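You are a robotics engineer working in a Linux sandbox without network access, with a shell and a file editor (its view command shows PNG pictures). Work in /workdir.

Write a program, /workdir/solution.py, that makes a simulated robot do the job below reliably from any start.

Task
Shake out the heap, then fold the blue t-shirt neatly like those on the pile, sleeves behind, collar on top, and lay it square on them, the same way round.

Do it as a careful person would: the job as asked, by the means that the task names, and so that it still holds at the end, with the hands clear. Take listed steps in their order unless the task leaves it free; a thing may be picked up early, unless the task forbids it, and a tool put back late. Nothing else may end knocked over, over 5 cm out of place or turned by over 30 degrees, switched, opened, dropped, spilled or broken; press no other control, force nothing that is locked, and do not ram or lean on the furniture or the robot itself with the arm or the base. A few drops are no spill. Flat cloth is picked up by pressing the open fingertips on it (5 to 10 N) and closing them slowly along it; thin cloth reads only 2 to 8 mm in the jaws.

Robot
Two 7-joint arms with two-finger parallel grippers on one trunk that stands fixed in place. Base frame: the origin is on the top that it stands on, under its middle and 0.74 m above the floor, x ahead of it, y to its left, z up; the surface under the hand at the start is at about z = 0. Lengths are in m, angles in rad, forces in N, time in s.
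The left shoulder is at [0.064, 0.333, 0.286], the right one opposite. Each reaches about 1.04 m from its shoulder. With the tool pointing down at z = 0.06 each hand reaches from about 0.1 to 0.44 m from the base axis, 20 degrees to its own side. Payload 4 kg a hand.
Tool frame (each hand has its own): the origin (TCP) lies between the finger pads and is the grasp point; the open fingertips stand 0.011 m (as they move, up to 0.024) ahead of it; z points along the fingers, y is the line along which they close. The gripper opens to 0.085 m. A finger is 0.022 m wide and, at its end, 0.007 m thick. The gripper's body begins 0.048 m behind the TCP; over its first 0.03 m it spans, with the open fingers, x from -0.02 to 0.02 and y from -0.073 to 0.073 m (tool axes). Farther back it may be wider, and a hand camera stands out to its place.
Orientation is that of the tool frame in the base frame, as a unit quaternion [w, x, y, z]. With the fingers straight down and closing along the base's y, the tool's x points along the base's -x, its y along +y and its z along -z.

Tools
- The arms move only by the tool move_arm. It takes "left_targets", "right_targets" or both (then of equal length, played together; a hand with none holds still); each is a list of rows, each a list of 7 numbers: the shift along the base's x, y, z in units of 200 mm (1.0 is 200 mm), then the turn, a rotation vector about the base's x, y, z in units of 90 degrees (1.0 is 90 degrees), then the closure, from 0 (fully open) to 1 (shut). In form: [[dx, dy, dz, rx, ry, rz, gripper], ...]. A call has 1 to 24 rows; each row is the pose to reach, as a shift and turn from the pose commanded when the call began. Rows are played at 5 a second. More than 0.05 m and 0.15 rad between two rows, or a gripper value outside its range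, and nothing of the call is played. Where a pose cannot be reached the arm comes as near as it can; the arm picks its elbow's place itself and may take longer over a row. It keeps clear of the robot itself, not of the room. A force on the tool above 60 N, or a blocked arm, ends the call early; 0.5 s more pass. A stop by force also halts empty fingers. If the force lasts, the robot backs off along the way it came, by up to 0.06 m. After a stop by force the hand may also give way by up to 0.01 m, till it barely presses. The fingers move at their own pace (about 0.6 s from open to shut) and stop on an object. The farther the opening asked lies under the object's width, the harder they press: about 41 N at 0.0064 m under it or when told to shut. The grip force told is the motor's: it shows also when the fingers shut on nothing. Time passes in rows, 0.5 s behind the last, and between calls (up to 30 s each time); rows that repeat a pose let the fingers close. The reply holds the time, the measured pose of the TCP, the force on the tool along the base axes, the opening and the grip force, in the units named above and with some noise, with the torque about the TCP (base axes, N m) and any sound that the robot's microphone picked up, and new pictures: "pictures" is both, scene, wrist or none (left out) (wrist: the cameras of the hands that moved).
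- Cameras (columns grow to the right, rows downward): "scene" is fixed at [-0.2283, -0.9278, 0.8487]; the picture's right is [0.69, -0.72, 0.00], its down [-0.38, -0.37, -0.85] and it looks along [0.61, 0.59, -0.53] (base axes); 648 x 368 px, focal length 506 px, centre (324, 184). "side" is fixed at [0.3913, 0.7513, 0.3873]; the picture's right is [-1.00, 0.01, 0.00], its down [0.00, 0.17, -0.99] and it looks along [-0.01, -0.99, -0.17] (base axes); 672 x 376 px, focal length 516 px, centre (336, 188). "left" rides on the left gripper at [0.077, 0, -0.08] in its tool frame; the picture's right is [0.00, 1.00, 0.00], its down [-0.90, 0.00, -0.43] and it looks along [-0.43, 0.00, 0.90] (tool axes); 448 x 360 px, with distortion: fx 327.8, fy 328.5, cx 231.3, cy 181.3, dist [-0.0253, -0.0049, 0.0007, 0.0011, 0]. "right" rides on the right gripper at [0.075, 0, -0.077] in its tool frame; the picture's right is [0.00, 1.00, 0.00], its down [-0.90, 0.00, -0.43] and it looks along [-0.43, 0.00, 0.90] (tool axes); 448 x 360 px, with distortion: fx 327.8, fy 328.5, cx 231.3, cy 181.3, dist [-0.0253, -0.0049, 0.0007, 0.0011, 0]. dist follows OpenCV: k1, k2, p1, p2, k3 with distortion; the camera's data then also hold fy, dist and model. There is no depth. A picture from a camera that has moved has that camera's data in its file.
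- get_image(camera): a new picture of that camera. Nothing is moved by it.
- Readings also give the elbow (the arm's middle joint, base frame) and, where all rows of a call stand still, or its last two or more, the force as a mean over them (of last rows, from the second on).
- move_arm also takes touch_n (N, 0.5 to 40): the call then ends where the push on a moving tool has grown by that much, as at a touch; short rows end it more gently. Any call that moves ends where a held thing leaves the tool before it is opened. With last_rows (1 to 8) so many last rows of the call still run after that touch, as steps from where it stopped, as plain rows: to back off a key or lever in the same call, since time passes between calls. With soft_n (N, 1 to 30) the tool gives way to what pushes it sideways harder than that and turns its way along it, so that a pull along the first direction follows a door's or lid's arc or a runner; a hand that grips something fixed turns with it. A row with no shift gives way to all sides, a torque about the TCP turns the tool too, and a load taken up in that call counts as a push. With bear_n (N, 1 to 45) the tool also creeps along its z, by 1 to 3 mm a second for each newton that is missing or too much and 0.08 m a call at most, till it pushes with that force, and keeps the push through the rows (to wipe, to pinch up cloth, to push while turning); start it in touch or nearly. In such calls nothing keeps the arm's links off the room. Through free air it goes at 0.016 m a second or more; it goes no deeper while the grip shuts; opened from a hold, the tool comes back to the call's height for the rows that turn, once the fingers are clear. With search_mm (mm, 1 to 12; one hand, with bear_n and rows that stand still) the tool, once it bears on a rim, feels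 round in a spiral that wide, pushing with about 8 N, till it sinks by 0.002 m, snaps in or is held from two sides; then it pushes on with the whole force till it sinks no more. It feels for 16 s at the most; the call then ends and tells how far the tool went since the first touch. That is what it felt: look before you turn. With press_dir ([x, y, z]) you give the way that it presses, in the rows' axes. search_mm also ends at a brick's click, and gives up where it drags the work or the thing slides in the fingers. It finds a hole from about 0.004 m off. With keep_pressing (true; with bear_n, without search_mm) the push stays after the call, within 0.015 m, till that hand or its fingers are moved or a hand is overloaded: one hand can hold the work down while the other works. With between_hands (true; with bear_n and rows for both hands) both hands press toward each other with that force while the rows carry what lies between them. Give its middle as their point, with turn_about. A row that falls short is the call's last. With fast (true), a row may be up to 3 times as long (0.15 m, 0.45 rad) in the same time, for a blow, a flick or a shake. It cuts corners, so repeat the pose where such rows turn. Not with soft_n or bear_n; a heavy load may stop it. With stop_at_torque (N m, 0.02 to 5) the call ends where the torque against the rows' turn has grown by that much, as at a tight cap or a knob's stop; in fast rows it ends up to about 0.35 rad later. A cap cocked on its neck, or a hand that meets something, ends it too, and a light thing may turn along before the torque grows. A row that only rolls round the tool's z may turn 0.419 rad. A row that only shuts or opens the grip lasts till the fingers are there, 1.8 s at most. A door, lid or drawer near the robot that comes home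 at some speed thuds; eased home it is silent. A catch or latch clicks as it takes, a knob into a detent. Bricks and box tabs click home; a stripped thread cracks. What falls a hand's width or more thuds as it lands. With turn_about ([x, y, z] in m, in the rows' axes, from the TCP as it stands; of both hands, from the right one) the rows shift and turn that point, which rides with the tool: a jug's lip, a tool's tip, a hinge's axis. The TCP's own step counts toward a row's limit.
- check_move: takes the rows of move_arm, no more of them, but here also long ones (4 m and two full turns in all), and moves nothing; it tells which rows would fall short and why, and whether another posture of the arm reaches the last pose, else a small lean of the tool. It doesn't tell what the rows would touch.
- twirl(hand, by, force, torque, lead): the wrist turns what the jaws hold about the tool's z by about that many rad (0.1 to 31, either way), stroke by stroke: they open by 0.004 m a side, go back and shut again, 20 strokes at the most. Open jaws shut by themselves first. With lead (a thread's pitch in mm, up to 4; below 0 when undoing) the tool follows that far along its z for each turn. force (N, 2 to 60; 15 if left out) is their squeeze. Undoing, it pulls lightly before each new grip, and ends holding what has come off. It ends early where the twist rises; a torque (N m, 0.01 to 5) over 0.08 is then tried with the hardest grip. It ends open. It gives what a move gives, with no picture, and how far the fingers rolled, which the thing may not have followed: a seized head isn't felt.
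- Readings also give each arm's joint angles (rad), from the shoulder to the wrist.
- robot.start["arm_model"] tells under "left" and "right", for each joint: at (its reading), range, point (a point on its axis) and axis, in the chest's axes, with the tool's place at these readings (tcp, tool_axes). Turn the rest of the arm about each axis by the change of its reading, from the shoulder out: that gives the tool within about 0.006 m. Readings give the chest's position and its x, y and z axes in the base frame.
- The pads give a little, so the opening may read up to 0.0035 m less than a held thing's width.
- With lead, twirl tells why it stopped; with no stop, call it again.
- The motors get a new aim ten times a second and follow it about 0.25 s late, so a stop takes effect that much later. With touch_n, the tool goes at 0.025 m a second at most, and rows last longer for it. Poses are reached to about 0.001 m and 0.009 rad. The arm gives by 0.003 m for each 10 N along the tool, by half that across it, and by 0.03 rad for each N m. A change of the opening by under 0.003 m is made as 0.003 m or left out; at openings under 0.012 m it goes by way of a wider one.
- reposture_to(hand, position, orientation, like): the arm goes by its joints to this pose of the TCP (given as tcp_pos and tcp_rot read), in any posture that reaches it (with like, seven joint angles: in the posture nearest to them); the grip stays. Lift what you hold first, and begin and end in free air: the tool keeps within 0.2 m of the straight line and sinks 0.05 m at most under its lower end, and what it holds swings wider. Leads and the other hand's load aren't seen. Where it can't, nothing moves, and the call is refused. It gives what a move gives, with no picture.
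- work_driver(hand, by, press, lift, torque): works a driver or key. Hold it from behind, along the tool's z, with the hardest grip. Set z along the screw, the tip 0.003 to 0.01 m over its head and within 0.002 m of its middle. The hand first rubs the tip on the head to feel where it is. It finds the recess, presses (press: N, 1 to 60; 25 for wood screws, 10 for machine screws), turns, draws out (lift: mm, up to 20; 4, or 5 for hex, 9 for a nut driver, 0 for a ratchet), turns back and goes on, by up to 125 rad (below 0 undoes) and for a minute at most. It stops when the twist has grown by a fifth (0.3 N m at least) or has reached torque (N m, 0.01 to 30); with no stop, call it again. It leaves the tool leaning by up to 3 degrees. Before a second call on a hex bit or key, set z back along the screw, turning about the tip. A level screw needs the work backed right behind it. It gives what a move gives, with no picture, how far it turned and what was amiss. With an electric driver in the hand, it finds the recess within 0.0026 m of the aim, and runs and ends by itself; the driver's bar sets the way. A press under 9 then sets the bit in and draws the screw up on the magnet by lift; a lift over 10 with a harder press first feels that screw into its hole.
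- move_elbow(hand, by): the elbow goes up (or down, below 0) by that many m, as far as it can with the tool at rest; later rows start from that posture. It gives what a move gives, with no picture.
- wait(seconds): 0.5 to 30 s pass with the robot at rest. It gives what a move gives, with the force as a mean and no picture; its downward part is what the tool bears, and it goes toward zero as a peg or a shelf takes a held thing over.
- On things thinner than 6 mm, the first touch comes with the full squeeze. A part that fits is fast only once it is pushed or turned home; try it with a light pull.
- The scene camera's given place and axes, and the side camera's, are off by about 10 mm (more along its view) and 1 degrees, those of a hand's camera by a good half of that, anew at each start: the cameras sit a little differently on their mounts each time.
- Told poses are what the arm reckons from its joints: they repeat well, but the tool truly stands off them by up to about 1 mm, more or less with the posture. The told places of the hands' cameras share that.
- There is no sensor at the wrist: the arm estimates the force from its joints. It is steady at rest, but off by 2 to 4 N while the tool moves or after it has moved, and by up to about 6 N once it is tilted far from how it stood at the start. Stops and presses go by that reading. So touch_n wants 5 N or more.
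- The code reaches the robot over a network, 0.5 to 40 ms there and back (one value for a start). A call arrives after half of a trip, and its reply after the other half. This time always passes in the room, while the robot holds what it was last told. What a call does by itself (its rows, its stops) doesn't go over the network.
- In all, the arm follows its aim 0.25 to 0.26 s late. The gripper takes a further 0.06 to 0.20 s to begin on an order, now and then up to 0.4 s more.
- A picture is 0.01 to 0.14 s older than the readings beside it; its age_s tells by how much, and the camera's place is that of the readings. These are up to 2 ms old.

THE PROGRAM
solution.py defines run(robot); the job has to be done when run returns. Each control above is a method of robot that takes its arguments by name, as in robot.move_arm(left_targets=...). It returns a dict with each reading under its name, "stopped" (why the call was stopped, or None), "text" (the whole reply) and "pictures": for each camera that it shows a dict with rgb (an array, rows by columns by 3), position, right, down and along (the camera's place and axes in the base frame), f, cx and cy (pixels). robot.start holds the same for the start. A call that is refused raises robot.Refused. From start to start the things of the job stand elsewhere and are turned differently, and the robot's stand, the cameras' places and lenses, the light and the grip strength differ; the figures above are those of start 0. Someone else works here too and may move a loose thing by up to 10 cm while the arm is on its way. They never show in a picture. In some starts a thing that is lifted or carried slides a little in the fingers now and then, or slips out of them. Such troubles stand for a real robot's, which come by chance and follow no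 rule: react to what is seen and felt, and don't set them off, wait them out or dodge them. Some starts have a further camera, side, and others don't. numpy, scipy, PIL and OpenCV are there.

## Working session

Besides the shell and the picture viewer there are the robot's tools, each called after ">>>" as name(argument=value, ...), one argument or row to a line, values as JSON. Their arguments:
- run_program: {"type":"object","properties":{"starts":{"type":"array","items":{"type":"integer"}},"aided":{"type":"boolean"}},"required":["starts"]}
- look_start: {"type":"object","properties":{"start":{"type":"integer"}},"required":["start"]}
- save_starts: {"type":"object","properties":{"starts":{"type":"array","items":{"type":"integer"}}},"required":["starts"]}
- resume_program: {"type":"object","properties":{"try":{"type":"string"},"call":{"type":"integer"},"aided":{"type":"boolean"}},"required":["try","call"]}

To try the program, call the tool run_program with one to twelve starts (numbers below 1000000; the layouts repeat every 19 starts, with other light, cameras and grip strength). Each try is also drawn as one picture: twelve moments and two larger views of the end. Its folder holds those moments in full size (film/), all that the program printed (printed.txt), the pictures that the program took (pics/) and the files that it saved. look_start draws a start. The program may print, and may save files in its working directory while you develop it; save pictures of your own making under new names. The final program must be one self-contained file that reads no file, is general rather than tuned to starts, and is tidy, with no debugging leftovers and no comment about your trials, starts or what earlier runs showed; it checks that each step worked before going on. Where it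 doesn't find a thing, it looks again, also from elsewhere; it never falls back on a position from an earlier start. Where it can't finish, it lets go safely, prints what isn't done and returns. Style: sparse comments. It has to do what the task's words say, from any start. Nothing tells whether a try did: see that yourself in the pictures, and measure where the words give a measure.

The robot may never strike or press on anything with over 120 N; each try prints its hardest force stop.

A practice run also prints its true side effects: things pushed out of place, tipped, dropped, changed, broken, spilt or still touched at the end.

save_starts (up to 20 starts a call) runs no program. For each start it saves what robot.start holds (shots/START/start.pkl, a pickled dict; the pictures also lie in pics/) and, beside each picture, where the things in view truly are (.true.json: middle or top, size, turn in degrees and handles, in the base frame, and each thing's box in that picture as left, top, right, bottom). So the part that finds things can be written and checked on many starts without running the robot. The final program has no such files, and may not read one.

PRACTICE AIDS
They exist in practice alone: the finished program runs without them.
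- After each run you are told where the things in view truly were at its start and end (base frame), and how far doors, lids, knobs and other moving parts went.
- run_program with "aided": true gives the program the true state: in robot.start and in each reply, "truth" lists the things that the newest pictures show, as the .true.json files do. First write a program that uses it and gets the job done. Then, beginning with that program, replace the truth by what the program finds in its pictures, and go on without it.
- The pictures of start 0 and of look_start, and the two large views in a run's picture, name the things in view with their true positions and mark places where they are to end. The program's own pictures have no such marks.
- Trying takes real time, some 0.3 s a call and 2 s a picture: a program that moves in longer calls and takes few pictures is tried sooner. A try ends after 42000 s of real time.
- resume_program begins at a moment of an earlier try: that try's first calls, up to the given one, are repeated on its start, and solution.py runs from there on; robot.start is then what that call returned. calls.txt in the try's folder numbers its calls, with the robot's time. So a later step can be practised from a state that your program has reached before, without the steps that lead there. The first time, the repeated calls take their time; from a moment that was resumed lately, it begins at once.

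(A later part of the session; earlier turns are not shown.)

View /workdir/v/a.png

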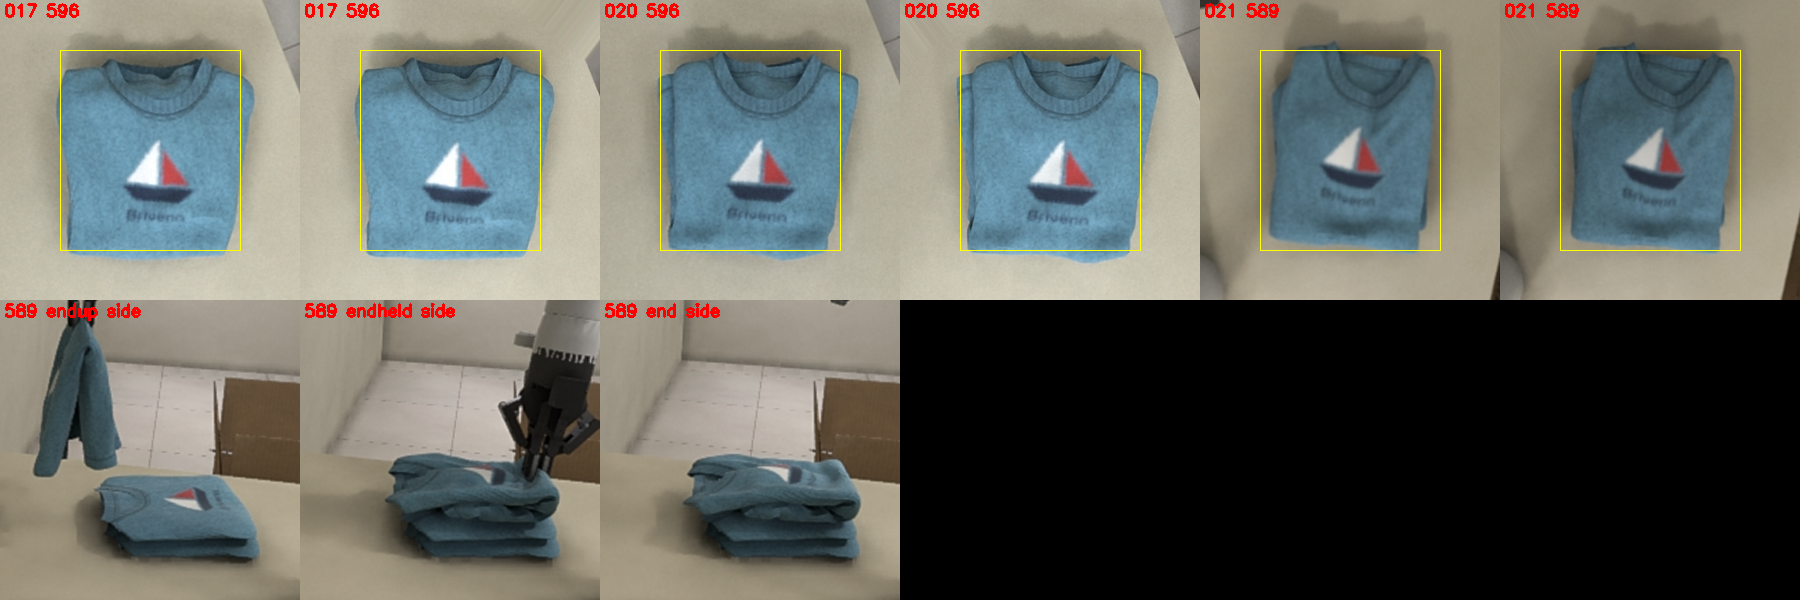

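```bash
cd /workdir; ls; wc -l src/*; cat src/00_head.py src/50_job.py
```

```text
cmp.sh
dry.sh
e1.py
e10.py
e2.py
e3.py
e4.py
e5.py
e5b.py
e6.py
e7.py
e8.py
e9.py
ed.py
fake.py
geo.py
ik.pkl
kin.py
lib.py
lib0.py
load.txt
mk.sh
mk0.sh
mont.py
mounts.pkl
old_arms.py
pics
res.py
runs
shots
shots.py
show.py
solution.py
src
src_13
src_14
src_15
src_e8
start0
t1.py
t10.py
t11.py
t12.py
t13.py
t14.py
t15.py
t16.py
t17.py
t18.py
t19.py
t2.py
t20.py
t21.py
t22.py
t23.py
t24.py
t25.py
t26.py
t27.py
t28.py
t29.py
t3.py
t30.py
t31.py
t32.py
t33.py
t34.py
t35.py
t4.py
t5.py
t6.py
t7.py
t8.py
t9.py
tex.pkl
tex.py
v
v13.py
v14.py
walls.pkl
   66 src/00_head.py
  132 src/10_view.py
  192 src/15_cloth.py
  482 src/20_arms.py
   81 src/30_eye.py
  153 src/40_tracks.py
  424 src/50_job.py
   31 src/dev.py
   46 src/wrap.py
 1607 total
"""Shake out a heaped t-shirt, fold it and lay it on the pile."""
import contextlib
import itertools
from dataclasses import dataclass

import cv2
import numpy as np
from scipy import ndimage, optimize
from scipy.spatial.transform import Rotation

HANDS = ('left', 'right')
DEG = np.pi / 180


class GiveUp(Exception):
    """The job cannot be finished."""


class Blocked(Exception):
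    """A move cannot be planned, or was stopped on its way."""


class Mishap(Exception):
    """The shirt is no longer as the work needs it."""


    """A step was not begun, and can be tried after a new look."""


def other(hand):
    return HANDS[1 - HANDS.index(hand)]


def unit(angle):
    return np.stack([np.cos(angle), np.sin(angle)], -1)


def across(v):
    return np.stack([-v[..., 1], v[..., 0]], -1)


def bearing(v):
    return np.arctan2(v[..., 1], v[..., 0])


def wrap(angle):
    return (angle + np.pi) % (2 * np.pi) - np.pi


def length(v):
    return np.linalg.norm(v, axis=-1)


def direction(v):
    return v / np.maximum(length(v), 1e-9)[..., None]


def dot(a, b):
    return (a * b).sum(-1)


def at_height(xy, z):
    xy = np.asarray(xy, float)
    return np.concatenate([xy, np.broadcast_to(z, xy.shape[:-1])[..., None]], -1)

# ---------------------------------------------------------------- the job

class Job:
    def __init__(self, robot):
        self.start, self.body = robot.start, Body(robot)
        self.planner, self.eye = self.body.planner, Eye(self.body)
        self.work = self.planner.posts[:2, :2].mean(0) + [0.26, 0]
        self.pile, self.top, self.shirt, self.shape = None, 0.0, None, None
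        self.places, self.place, self.posture, self.clutter = [], None, None, []
        self.let_go, self.rounds = self.work, 16
        self.undone = 'the shirt is not shaken out, folded or stacked'

    # ---- the table

    def find_wall(self):
        views = [self.eye.view(self.start['pictures'][hand], hand) for hand in HANDS]
        fixed = [View(picture) for name, picture in self.start['pictures'].items() if name not in HANDS]
        bases = self.planner.posts[:2, :2]
        self.planner.wall = find_wall(views, bases) or find_wall(views + fixed, bases)
        if self.planner.wall is None:
            raise GiveUp("the table's far edge is not to be seen")
        self.planner.choose_rests(self.work)
        return views, fixed

    def survey(self, views, fixed=()):
        """Look over the table till it shows both the pile and the loose shirt."""
        grid, (normal, offset) = Grid((-0.45, -0.85), (0.85, 0.65), 0.004), self.planner.wall
        near = disc(self.work, 0.33)
        views = views + self.eye.look(near[(near @ normal < offset) & (near[:, 0] > 0.1)])
        table = (grid.xy @ normal < offset) & (length(grid.xy - self.planner.arms['right'].base) < 0.85)
        hints = sum(Shape([view], grid, 0.03).mask for view in fixed) + np.exp(-length(grid.xy - self.work) / 0.2)
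        for _ in range(12):
            shape = Shape(views, grid, 0.03, newest=True)
            shape.mask &= table
            self.pile = self.pile or self.fit_pile(shape, 0.55)
            wanted = ~shrunk(~shape.keep(sum(shape.patches(shape.mask, 0.001)) > 0).mask, 25) * 2 + hints
            if self.pile:
                patches = shape.patches(shape.without(self.footprint(0.03)).mask, 0.006)
                if patches:
                    self.shirt = grid.xy[patches[0]].mean(0)
                    return self.note_clutter(shape)
            wanted = wanted * (table & ~shape.seen)
            target = grid.xy.reshape(-1, 2)[cv2.GaussianBlur(wanted, (0, 0), 15).argmax()]
            views += self.eye.look(disc(target, 0.14), most=1)
            table &= (length(grid.xy - target) > 0.07) | Shape(views[-1:], grid, 0.02).seen
        raise GiveUp('the loose shirt is not to be seen' if self.pile else 'the pile is not to be seen')

    def note_clutter(self, shape):
        """Dark things that stand near the work are kept clear of."""
        for patch in shape.patches(shrunk(shape.dark & ~shape.mask, 2), 0.003):
            points = shape.grid.xy[patch]
            points = points[self.room(points) > 0.03]
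            if len(points) > 0.6 * patch.sum() and length(points.mean(0) - self.pile.origin) > 0.25:
                post = [*points.mean(0), 0.08, 0.09]
                self.planner.posts = np.vstack([self.planner.posts, post])
                self.clutter.append(post)

    def footprint(self, margin):
        return self.pile.at(*((PILE_HALF + margin) * [[1, 1], [1, -1], [-1, -1], [-1, 1]]).T)

    def room(self, xy):
        """Distance to what is in the way; the table is trusted only between the things that stand on it."""
        normal, offset = self.planner.wall
        posts = np.vstack([self.planner.posts[:4], *self.clutter])
        known, beside = np.vstack([posts[:3, :2], self.pile.origin]), across(normal)
        return np.min([offset - xy @ normal, (length(xy[..., None, :] - posts[:, :2]) - posts[:, 2]).min(-1),
                       length(np.maximum(np.abs(self.pile.local(xy)) - PILE_HALF, 0)) - 0.012,
                       xy @ normal - (known @ normal).min() + 0.04, xy @ beside - (known @ beside).min() + 0.08,
                       (known @ beside).max() + 0.08 - xy @ beside], 0)

    # ---- the pile

    @staticmethod
    def fit_pile(shape, least):
        """The pile's frame, if its outline shows with the print below the middle."""
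        fits = [(*shape.fit(PILE_OUTLINE, around=logo), logo) for logo in shape.prints()]
        frame, share, logo = max(fits, key=lambda fit: fit[1], default=(None, 0, None))
        if share < least:
            return None
        quarters = np.round(wrap(bearing(frame.origin - logo) - bearing(frame.axis)) / (np.pi / 2))
        return shape.fit(PILE_OUTLINE, frame.moved(0, 0, quarters * np.pi / 2))[0] if quarters else frame

    def measure_pile(self):
        for attempt in range(3):
            centre, first = self.pile.origin, not self.top
            count = 3 if first else 1 + (attempt > 0)
            views = self.eye.look(disc(centre, 0.12), (0.24, 0.32 + 0.05 * attempt), count, count, apart=0.14 * first)
            height = self.eye.learn(views, centre, 0.036, 0.03) if first else self.top - 0.005
            self.pile = height and self.fit_pile(Shape(views, Grid.around(centre, 0.25, 0.002), height - 0.006), 0.85)
            if self.pile:
                self.top = height + 0.005
                return
            self.survey(views)
        raise GiveUp('the pile cannot be measured')

    def choose_places(self):
        """How the hands can lay the shirt on the pile, and where they can fold it, best first."""
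        def lay_cost(posture):
            tracks = stack_tracks(self.pile, self.pile, self.top, *posture)
            lay = self.planner.plan([poses[LAY] for poses in tracks], HANDS[::-1], tries=2)
            return lay.cost + lay.strain + ((posture[0] - 10 * DEG) / 0.4) ** 2 + (posture[1] / 0.25) ** 2

        self.posture = min(itertools.product(np.array([10, -15, -40]) * DEG, np.array([10, 20, 30]) * DEG), key=lay_cost)
        self.places, centres = [], self.centres(0.03, 0.14)[:70]
        for turn in np.arange(24) * 15 * DEG:
            best = min([60] + [cost + 8 for cost, _ in self.places]), None
            for centre in centres:
                place = Frame(centre, unit(turn)).moved(0, -BODY_LENGTH / 2)
                best = min(best, (self.place_cost(place, best[0]), place), key=lambda option: option[0])
            if best[1]:
                self.places.append(best)
        if not self.places:
            raise GiveUp('there is no place to fold the shirt from which both hands reach the pile')
        self.places.sort(key=lambda option: option[0])

    def centres(self, step, clear):
        centres = Grid.around(self.work, 0.36, step).xy.reshape(-1, 2)
        centres = centres[self.room(centres) > clear]
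        return centres[length(centres - self.work).argsort()]

    def place_cost(self, place, limit):
        sleeves = np.maximum(np.abs(OPEN_AREA[:, 0]) - BODY_HALF, 0) / 2
        room = (self.room(place.at(*OPEN_AREA.T)) + sleeves).min()
        cost = (max(0.03 - room, 0) / 0.012) ** 2 if room > 0 else np.inf
        steps = [(lambda: stack_tracks(place, self.pile, self.top, *self.posture), [1, 4, 5, 6, 9, 12], HANDS[::-1]),
                 (lambda: hem_tracks(place, place), [7, 10, 13, 14], None),
                 (lambda: side_tracks(place, -1), [1, 5, 9], None), (lambda: side_tracks(place, 1), [1, 5, 9], None)]
        for tracks, frames, hands in steps:
            if cost < limit:
                cost += self.planner.sketch([poses[frames] for poses in tracks()], hands)[0][0]
        return cost

    def rough(self, tracks):
        mix = blend([1, 5, 7, 9.5, 10, 10.5, 12], len(tracks[0]))
        return self.planner.sketch([mix @ poses for poses in tracks])[0][0]

    # ---- the shirt

    def see_shirt(self, centre, radius, z=0.005, least=1):
        """Look at the loose shirt till all of it has been seen."""
        heights = (0.28, 0.34) if radius < 0.15 else (0.36, 0.44)
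        views = self.eye.look(disc(centre, radius), heights, 2, least)
        if least > 1 and radius > 0.15:
            self.eye.learn(views, centre, 0.009, 0.006)
        for _ in range(4):
            grid = Grid.around(centre, 0.4, 0.002)
            shape = Shape(views, grid, z)
            seen = shape.seen | grid.fill(self.footprint(0.03))
            patches = shape.patches(shape.without(self.footprint(0.012)).mask, 0.006)
            if patches:
                self.shape, self.shirt = shape.keep(patches[0]), grid.xy[patches[0]].mean(0)
                unseen = grid.xy[~shrunk(~shape.mask, 2) & ~seen]
                if len(unseen) < 10:
                    return shape
                views += self.eye.look(np.vstack([unseen[::5], self.shirt]), most=1)
            else:
                self.survey([])
                centre, views = self.shirt, self.eye.look(disc(self.shirt, 0.2), most=2)
        raise Mishap('the shirt is not to be seen whole')

    def has_moved(self):
        """Whether the hands' cameras show bare table where the shirt was last seen."""
        inner = shrunk(self.shape.mask, 7)
        shapes = [Shape([self.eye.snap(hand)], self.shape.grid, 0.005) for hand in HANDS]
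        bare = np.any([shrunk(shape.seen & ~shape.mask, 5) for shape in shapes], 0)
        return (inner & bare).sum() * self.shape.grid.cell ** 2 > 0.0008

    def best_plan(self, options, hands=None):
        """Plan the first of some pairs of tracks that the arms can follow; tell its number too."""
        plans = []
        for tracks in options:
            plans.append(self.planner.plan(tracks, hands))
            if plans[-1].strain < TOLERABLE:
                break
        k = int(np.argmin([plan.strain for plan in plans]))
        if plans[k].strain > 5 * TOLERABLE:
            raise Blocked('the hands cannot follow the way that the cloth must go')
        return plans[k], k

    def take(self, plan):
        self.body.travel(plan.part(0))
        if self.has_moved():
            raise Again('the shirt has been moved')
        try:
            self.body.pinch(plan)
            trouble = None if all(map(self.body.holds, HANDS)) else 'a pinch caught no cloth'
        except Blocked as reason:
            trouble = reason
        if trouble:
            self.body.release({hand: (raised(self.body.pose[hand], 0, PINCH), pose) for hand, pose in plan.part(0).items()})
            raise Again(trouble)

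    def carry(self, plan, frames, **options):
        self.body.move(plan.part(frames), **options)
        if not all(map(self.body.holds, HANDS)):
            raise Mishap('the cloth slipped from a hand')

    def lay(self, plan, frames=LAY):
        self.body.move(plan.part(frames))
        self.body.release(plan.part([-2, -1]))
        self.let_go = plan.paths[:, -1, :2].mean(0)

    def shake(self, plan):
        self.carry(plan, [DIP, TOP, DIP, TOP, TOP], fast=True)

    def hang(self, pinches, span, drop):
        """Take the cloth at two places, stretch it between the hands, shake it out and lay it down."""
        options, centres, area = [], self.centres(0.04, 0.13), hung_area(span, drop)
        for turn in np.arange(18) * 20 * DEG:
            places = [Frame(centre, unit(turn)).moved(0, -drop / 2) for centre in centres]
            rooms = np.array([self.room(place.at(*area.T)).min() for place in places])
            options += [(self.rough(hang_tracks(pinches, places[k], span, drop)) + (max(0.035 - rooms[k], 0) / 0.012) ** 2, places[k])
                        for k in np.argsort(-rooms)[:4]]
        options = [(cost + min(later + self.rough(hem_tracks(place, final)) for later, final in self.places[:5]), place)
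                   for cost, place in sorted(options, key=lambda option: option[0])[:12]]
        places = [place for _, place in sorted(options, key=lambda option: option[0])[:6]]
        plan, k = self.best_plan(hang_tracks(pinches, place, span, drop) for place in places)
        self.take(plan)
        self.shirt = places[k].at(0, drop / 2)
        self.carry(plan, slice(RISE.start, TOP))
        stretching = span > length(pinches[0, :2] - pinches[1, :2]) + 0.03
        if self.body.play(plan.part(TOP), **({'touch_n': 8} if stretching else {})):
            taut = length(self.body.pose['left'][:2] - self.body.pose['right'][:2])
            longer = max(drop, 0.34) if taut < 0.33 else drop
            plan = self.planner.amend(plan, hang_tracks(pinches, places[k].moved(0, drop - longer), taut - 0.015, longer))
            self.carry(plan, TOP)
        self.shake(plan)
        self.lay(plan)

    def hang_by_hem(self, hem):
        """Take the hem's corners, shake the shirt and lay it where it is to be folded."""
        places = sorted(self.places[:8], key=lambda option: option[0] + self.rough(hem_tracks(hem, option[1])))
        plan, k = self.best_plan(hem_tracks(hem, place) for _, place in places[:3])
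        self.take(plan)
        self.place = places[k][1]
        self.shirt = self.place.at(0, BODY_LENGTH / 2)
        self.planner.choose_rests(self.shirt)
        self.carry(plan, RISE)
        self.shake(plan)
        self.lay(plan)

    def hang_loose(self, shape, by_sleeves):
        """Hang the cloth by its sleeves or its two ends, or if it lies flat by the side that was lowest last time."""
        points, logos = shape.points, shape.prints()
        ends = sleeve_ends(points, logos[0]) if logos and by_sleeves else None
        flat = ends is None and len(points) * shape.grid.cell ** 2 > 0.042
        edge = edge_ends(points, self.let_go) if flat else None
        if edge is None:
            pinches = end_pinches(shape, farthest_ends(points) if ends is None else ends)
            self.hang(pinches, max(length(pinches[0, :2] - pinches[1, :2]), SLEEVE_SPAN), SLEEVE_LINE)
        else:
            pinches = end_pinches(shape, edge)
            chord = pinches[0, :2] - pinches[1, :2]
            depth = np.abs((points - pinches[0, :2]) @ across(direction(chord))).max()
            self.hang(pinches, length(chord) + 0.004, min(depth + 0.1, 0.34))

    def spread(self):
        """Shake the shirt out till it lies open with its print up; tell its frame."""
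        radius, by_hem, loose = 0.12, 0, 0
        while self.rounds:
            self.rounds -= 1
            try:
                shape = self.see_shirt(self.shirt, radius, least=2)
                radius = 0.21
                (frame, whole), (hem, straight) = shape.fit(OPEN_OUTLINE), shape.fit(HEM_OUTLINE)
                if whole > 0.75 and shape.print_centre(frame.at(0, 0.265), 0.05) is None:
                    sleeves = shape.points[np.abs(frame.local(shape.points)[:, 1] - SLEEVE_LINE) < 0.03]
                    self.hang(end_pinches(shape, farthest_ends(sleeves), flip=True), SLEEVE_SPAN, SLEEVE_LINE)
                    by_hem = 0
                elif whole > 0.75 and by_hem and (shape.ends(frame, -0.1, 0.1)[0] < 0.03 or by_hem > 1):
                    return frame
                elif straight > 0.78 and (whole > 0.75 or by_hem < 2):
                    self.hang_by_hem(hem)
                    by_hem += 1
                else:
                    self.hang_loose(shape, by_sleeves=loose % 3 < 2)
                    by_hem, loose = 0, loose + 1
            except Again as reason:
                print(f'Looking again: {reason}.')
            except (Mishap, Blocked) as reason:
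                self.recover(reason)
        raise GiveUp('the shirt does not come to lie open')

    def follow(self, frame, outline, least):
        """Find the shirt's frame again after a fold."""
        shape = self.see_shirt(frame.at(0, BODY_LENGTH / 2), 0.2, z=0.008)
        frame, share = shape.fit(outline, frame)
        if share < least:
            frame, share = shape.fit(outline)
        if share < least:
            raise Mishap('the shirt has lost its shape')
        return frame

    def fold_side(self, frame, side):
        """Fold one side behind, sleeve and all; tell the shirt's frame after that."""
        line = np.array(FOLDS[side]['line'])
        for _ in range(4):
            u = side * line[0]
            hem = self.shape.ends(frame, u - 0.02, u + 0.02)[0]
            try:
                plan, _ = self.best_plan([side_tracks(frame, side, hem)])
                self.take(plan)
                self.carry(plan, slice(3, 6))
                self.lay(plan, slice(6, -2))
            except Again as reason:
                print(f'Looking again: {reason}.')
            frame = self.follow(frame, LEFT_OUTLINE, 0.7) if side < 0 else self.find_strip(frame)
            edge = self.shape.sides(frame, np.linspace(0.06, 0.33, 19))[side < 0]
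            if edge.max() < line.max() + 0.035:
                return frame
        raise Mishap('a side does not stay folded behind')

    def find_strip(self, frame):
        """The frame of the shirt with both sides folded: on its print, along its edges."""
        shape = self.see_shirt(frame.at(0, BODY_LENGTH / 2), 0.2, z=0.01)
        logo = shape.print_centre(self.shirt, 0.2)
        if logo is None:
            raise Mishap('the print is no longer on top')
        frame = Frame(logo, frame.axis).moved(0, -0.267)
        rows = np.linspace(0.06, 0.32, 14)
        for _ in range(2):
            left, right = shape.sides(frame, rows)
            slope = np.polyfit(rows, np.clip(left, 0, 0.1) - np.clip(right, 0, 0.1), 1)[0] / 2
            frame = frame.moved(0, 0.267, slope).moved(0, -0.267)
        return frame.moved(0, shape.ends(frame, -0.02, 0.02)[1] - COLLAR[0][1])

    def stack(self, frame):
        """Halve the strip and lay it on the pile."""
        self.measure_pile()
        for _ in range(3):
            left, right = self.shape.sides(frame, np.linspace(0.15, 0.32, 10))
            middle = frame.moved(np.median(left - right) / 2, 0)
            try:
                plan, _ = self.best_plan([stack_tracks(middle, self.pile, self.top, *self.posture)], HANDS[::-1])
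                plan = self.planner.tuck(plan)
                self.take(plan)
                break
            except Again as reason:
                print(f'Looking again: {reason}.')
                frame = self.find_strip(frame)
        else:
            raise Blocked('the strip cannot be taken up')
        self.carry(plan, slice(3, 5))
        self.carry(plan, slice(5, RISE.stop))
        self.lay(plan)

    def faults(self):
        """What is amiss with the shirt on the pile."""
        views = self.eye.look(disc(self.pile.origin, 0.13), (0.3, 0.38), 2, 2)
        shape = Shape(views, Grid.around(self.pile.origin, 0.3, 0.002), self.top + 0.012)
        self.shape = shape.keep(shape.patches(shape.mask, 0)[0])
        local = self.pile.local(shape.points)
        low, high = np.percentile(local, [0.3, 99.7], axis=0)
        found = {'it is larger than those on the pile': (high - low - 2 * PILE_HALF).max() > 0.025,
                 'it is not square on the pile': (np.maximum(high, -low) - PILE_HALF).max() > 0.025,
                 'its print is not in the middle': shape.print_centre(self.pile.at(0, -0.015), 0.025) is None}
        return [fault for fault, present in found.items() if present]

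    def recover(self, reason):
        """Free the hands for a new start; where the arms were blocked, another place is preferred from now on."""
        print(f'Starting anew: {reason}.')
        if isinstance(reason, Blocked):
            self.places = sorted(((cost + 15 * (place is self.place), place) for cost, place in self.places),
                                 key=lambda option: option[0])
        self.place = None
        self.put_down()

    def put_down(self):
        """Lay what a hand still holds on the open table, and bring both hands up."""
        body = self.body
        for hand in HANDS:
            if hand in body.pinching and not body.holds(hand):
                body.play({hand: raised(body.pose[hand], 0.002, PINCH)})
        holders = [hand for hand in HANDS if body.holds(hand)]
        if holders and min(body.pose[hand][2] for hand in holders) > 0.15:
            with contextlib.suppress(Blocked):
                self.lay_loose(holders)
        body.release({hand: (raised(pose, 0.002, PINCH), raised(pose, max(0.13 - pose[2], 0.04), PINCH))
                      for hand, pose in body.pose.items()})

    def lay_loose(self, holders):
        """Draw hanging cloth out along the table, so that it lies long and loose."""
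        body, place = self.body, self.places[0][1]
        shifts = np.zeros((3, 7))
        shifts[:, :3] = at_height(place.at(0, np.array([0.34, 0.25, 0.03])), np.array([0.45, 0.3, 0.02]))
        middle = np.append(np.mean([body.pose[hand][:3] for hand in holders], 0), np.zeros(4))
        tracks = [body.pose[hand] - middle + shifts for hand in holders]
        plan, _ = self.best_plan([tracks], tuple(holders))
        body.play({hand: raised(body.pose[hand], max(0.4 - body.pose[hand][2], 0.01)) for hand in holders})
        body.travel(plan.part(0))
        self.shirt = place.at(0, BODY_LENGTH / 2)
        body.move(plan.part([1, 2]))

    def do(self):
        self.survey(*self.find_wall())
        self.measure_pile()
        self.choose_places()
        for _ in range(3):
            try:
                frame = self.spread()
                self.undone = 'the shirt is not folded or stacked'
                frame = self.fold_side(self.fold_side(frame, -1), 1)
                self.undone = 'the shirt is not stacked'
                self.stack(frame)
            except (Mishap, Blocked) as reason:
                self.recover(reason)
                continue
            self.undone = 'the shirt on the pile has not been checked'
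            faults = self.faults()
            self.undone = faults and 'the shirt lies on the pile, but ' + ' and '.join(faults)
            return
        raise GiveUp('the folds do not hold')


def run(robot):
    job = Job(robot)
    try:
        job.do()
    except (GiveUp, Mishap, Blocked, robot.Refused) as reason:
        print(f'Stopped: {reason}.')
        if job.planner.wall:
            with contextlib.suppress(Blocked, robot.Refused):
                job.put_down()
    print(f'Not done: {job.undone}.' if job.undone else 'The shirt lies folded on the pile.')
```

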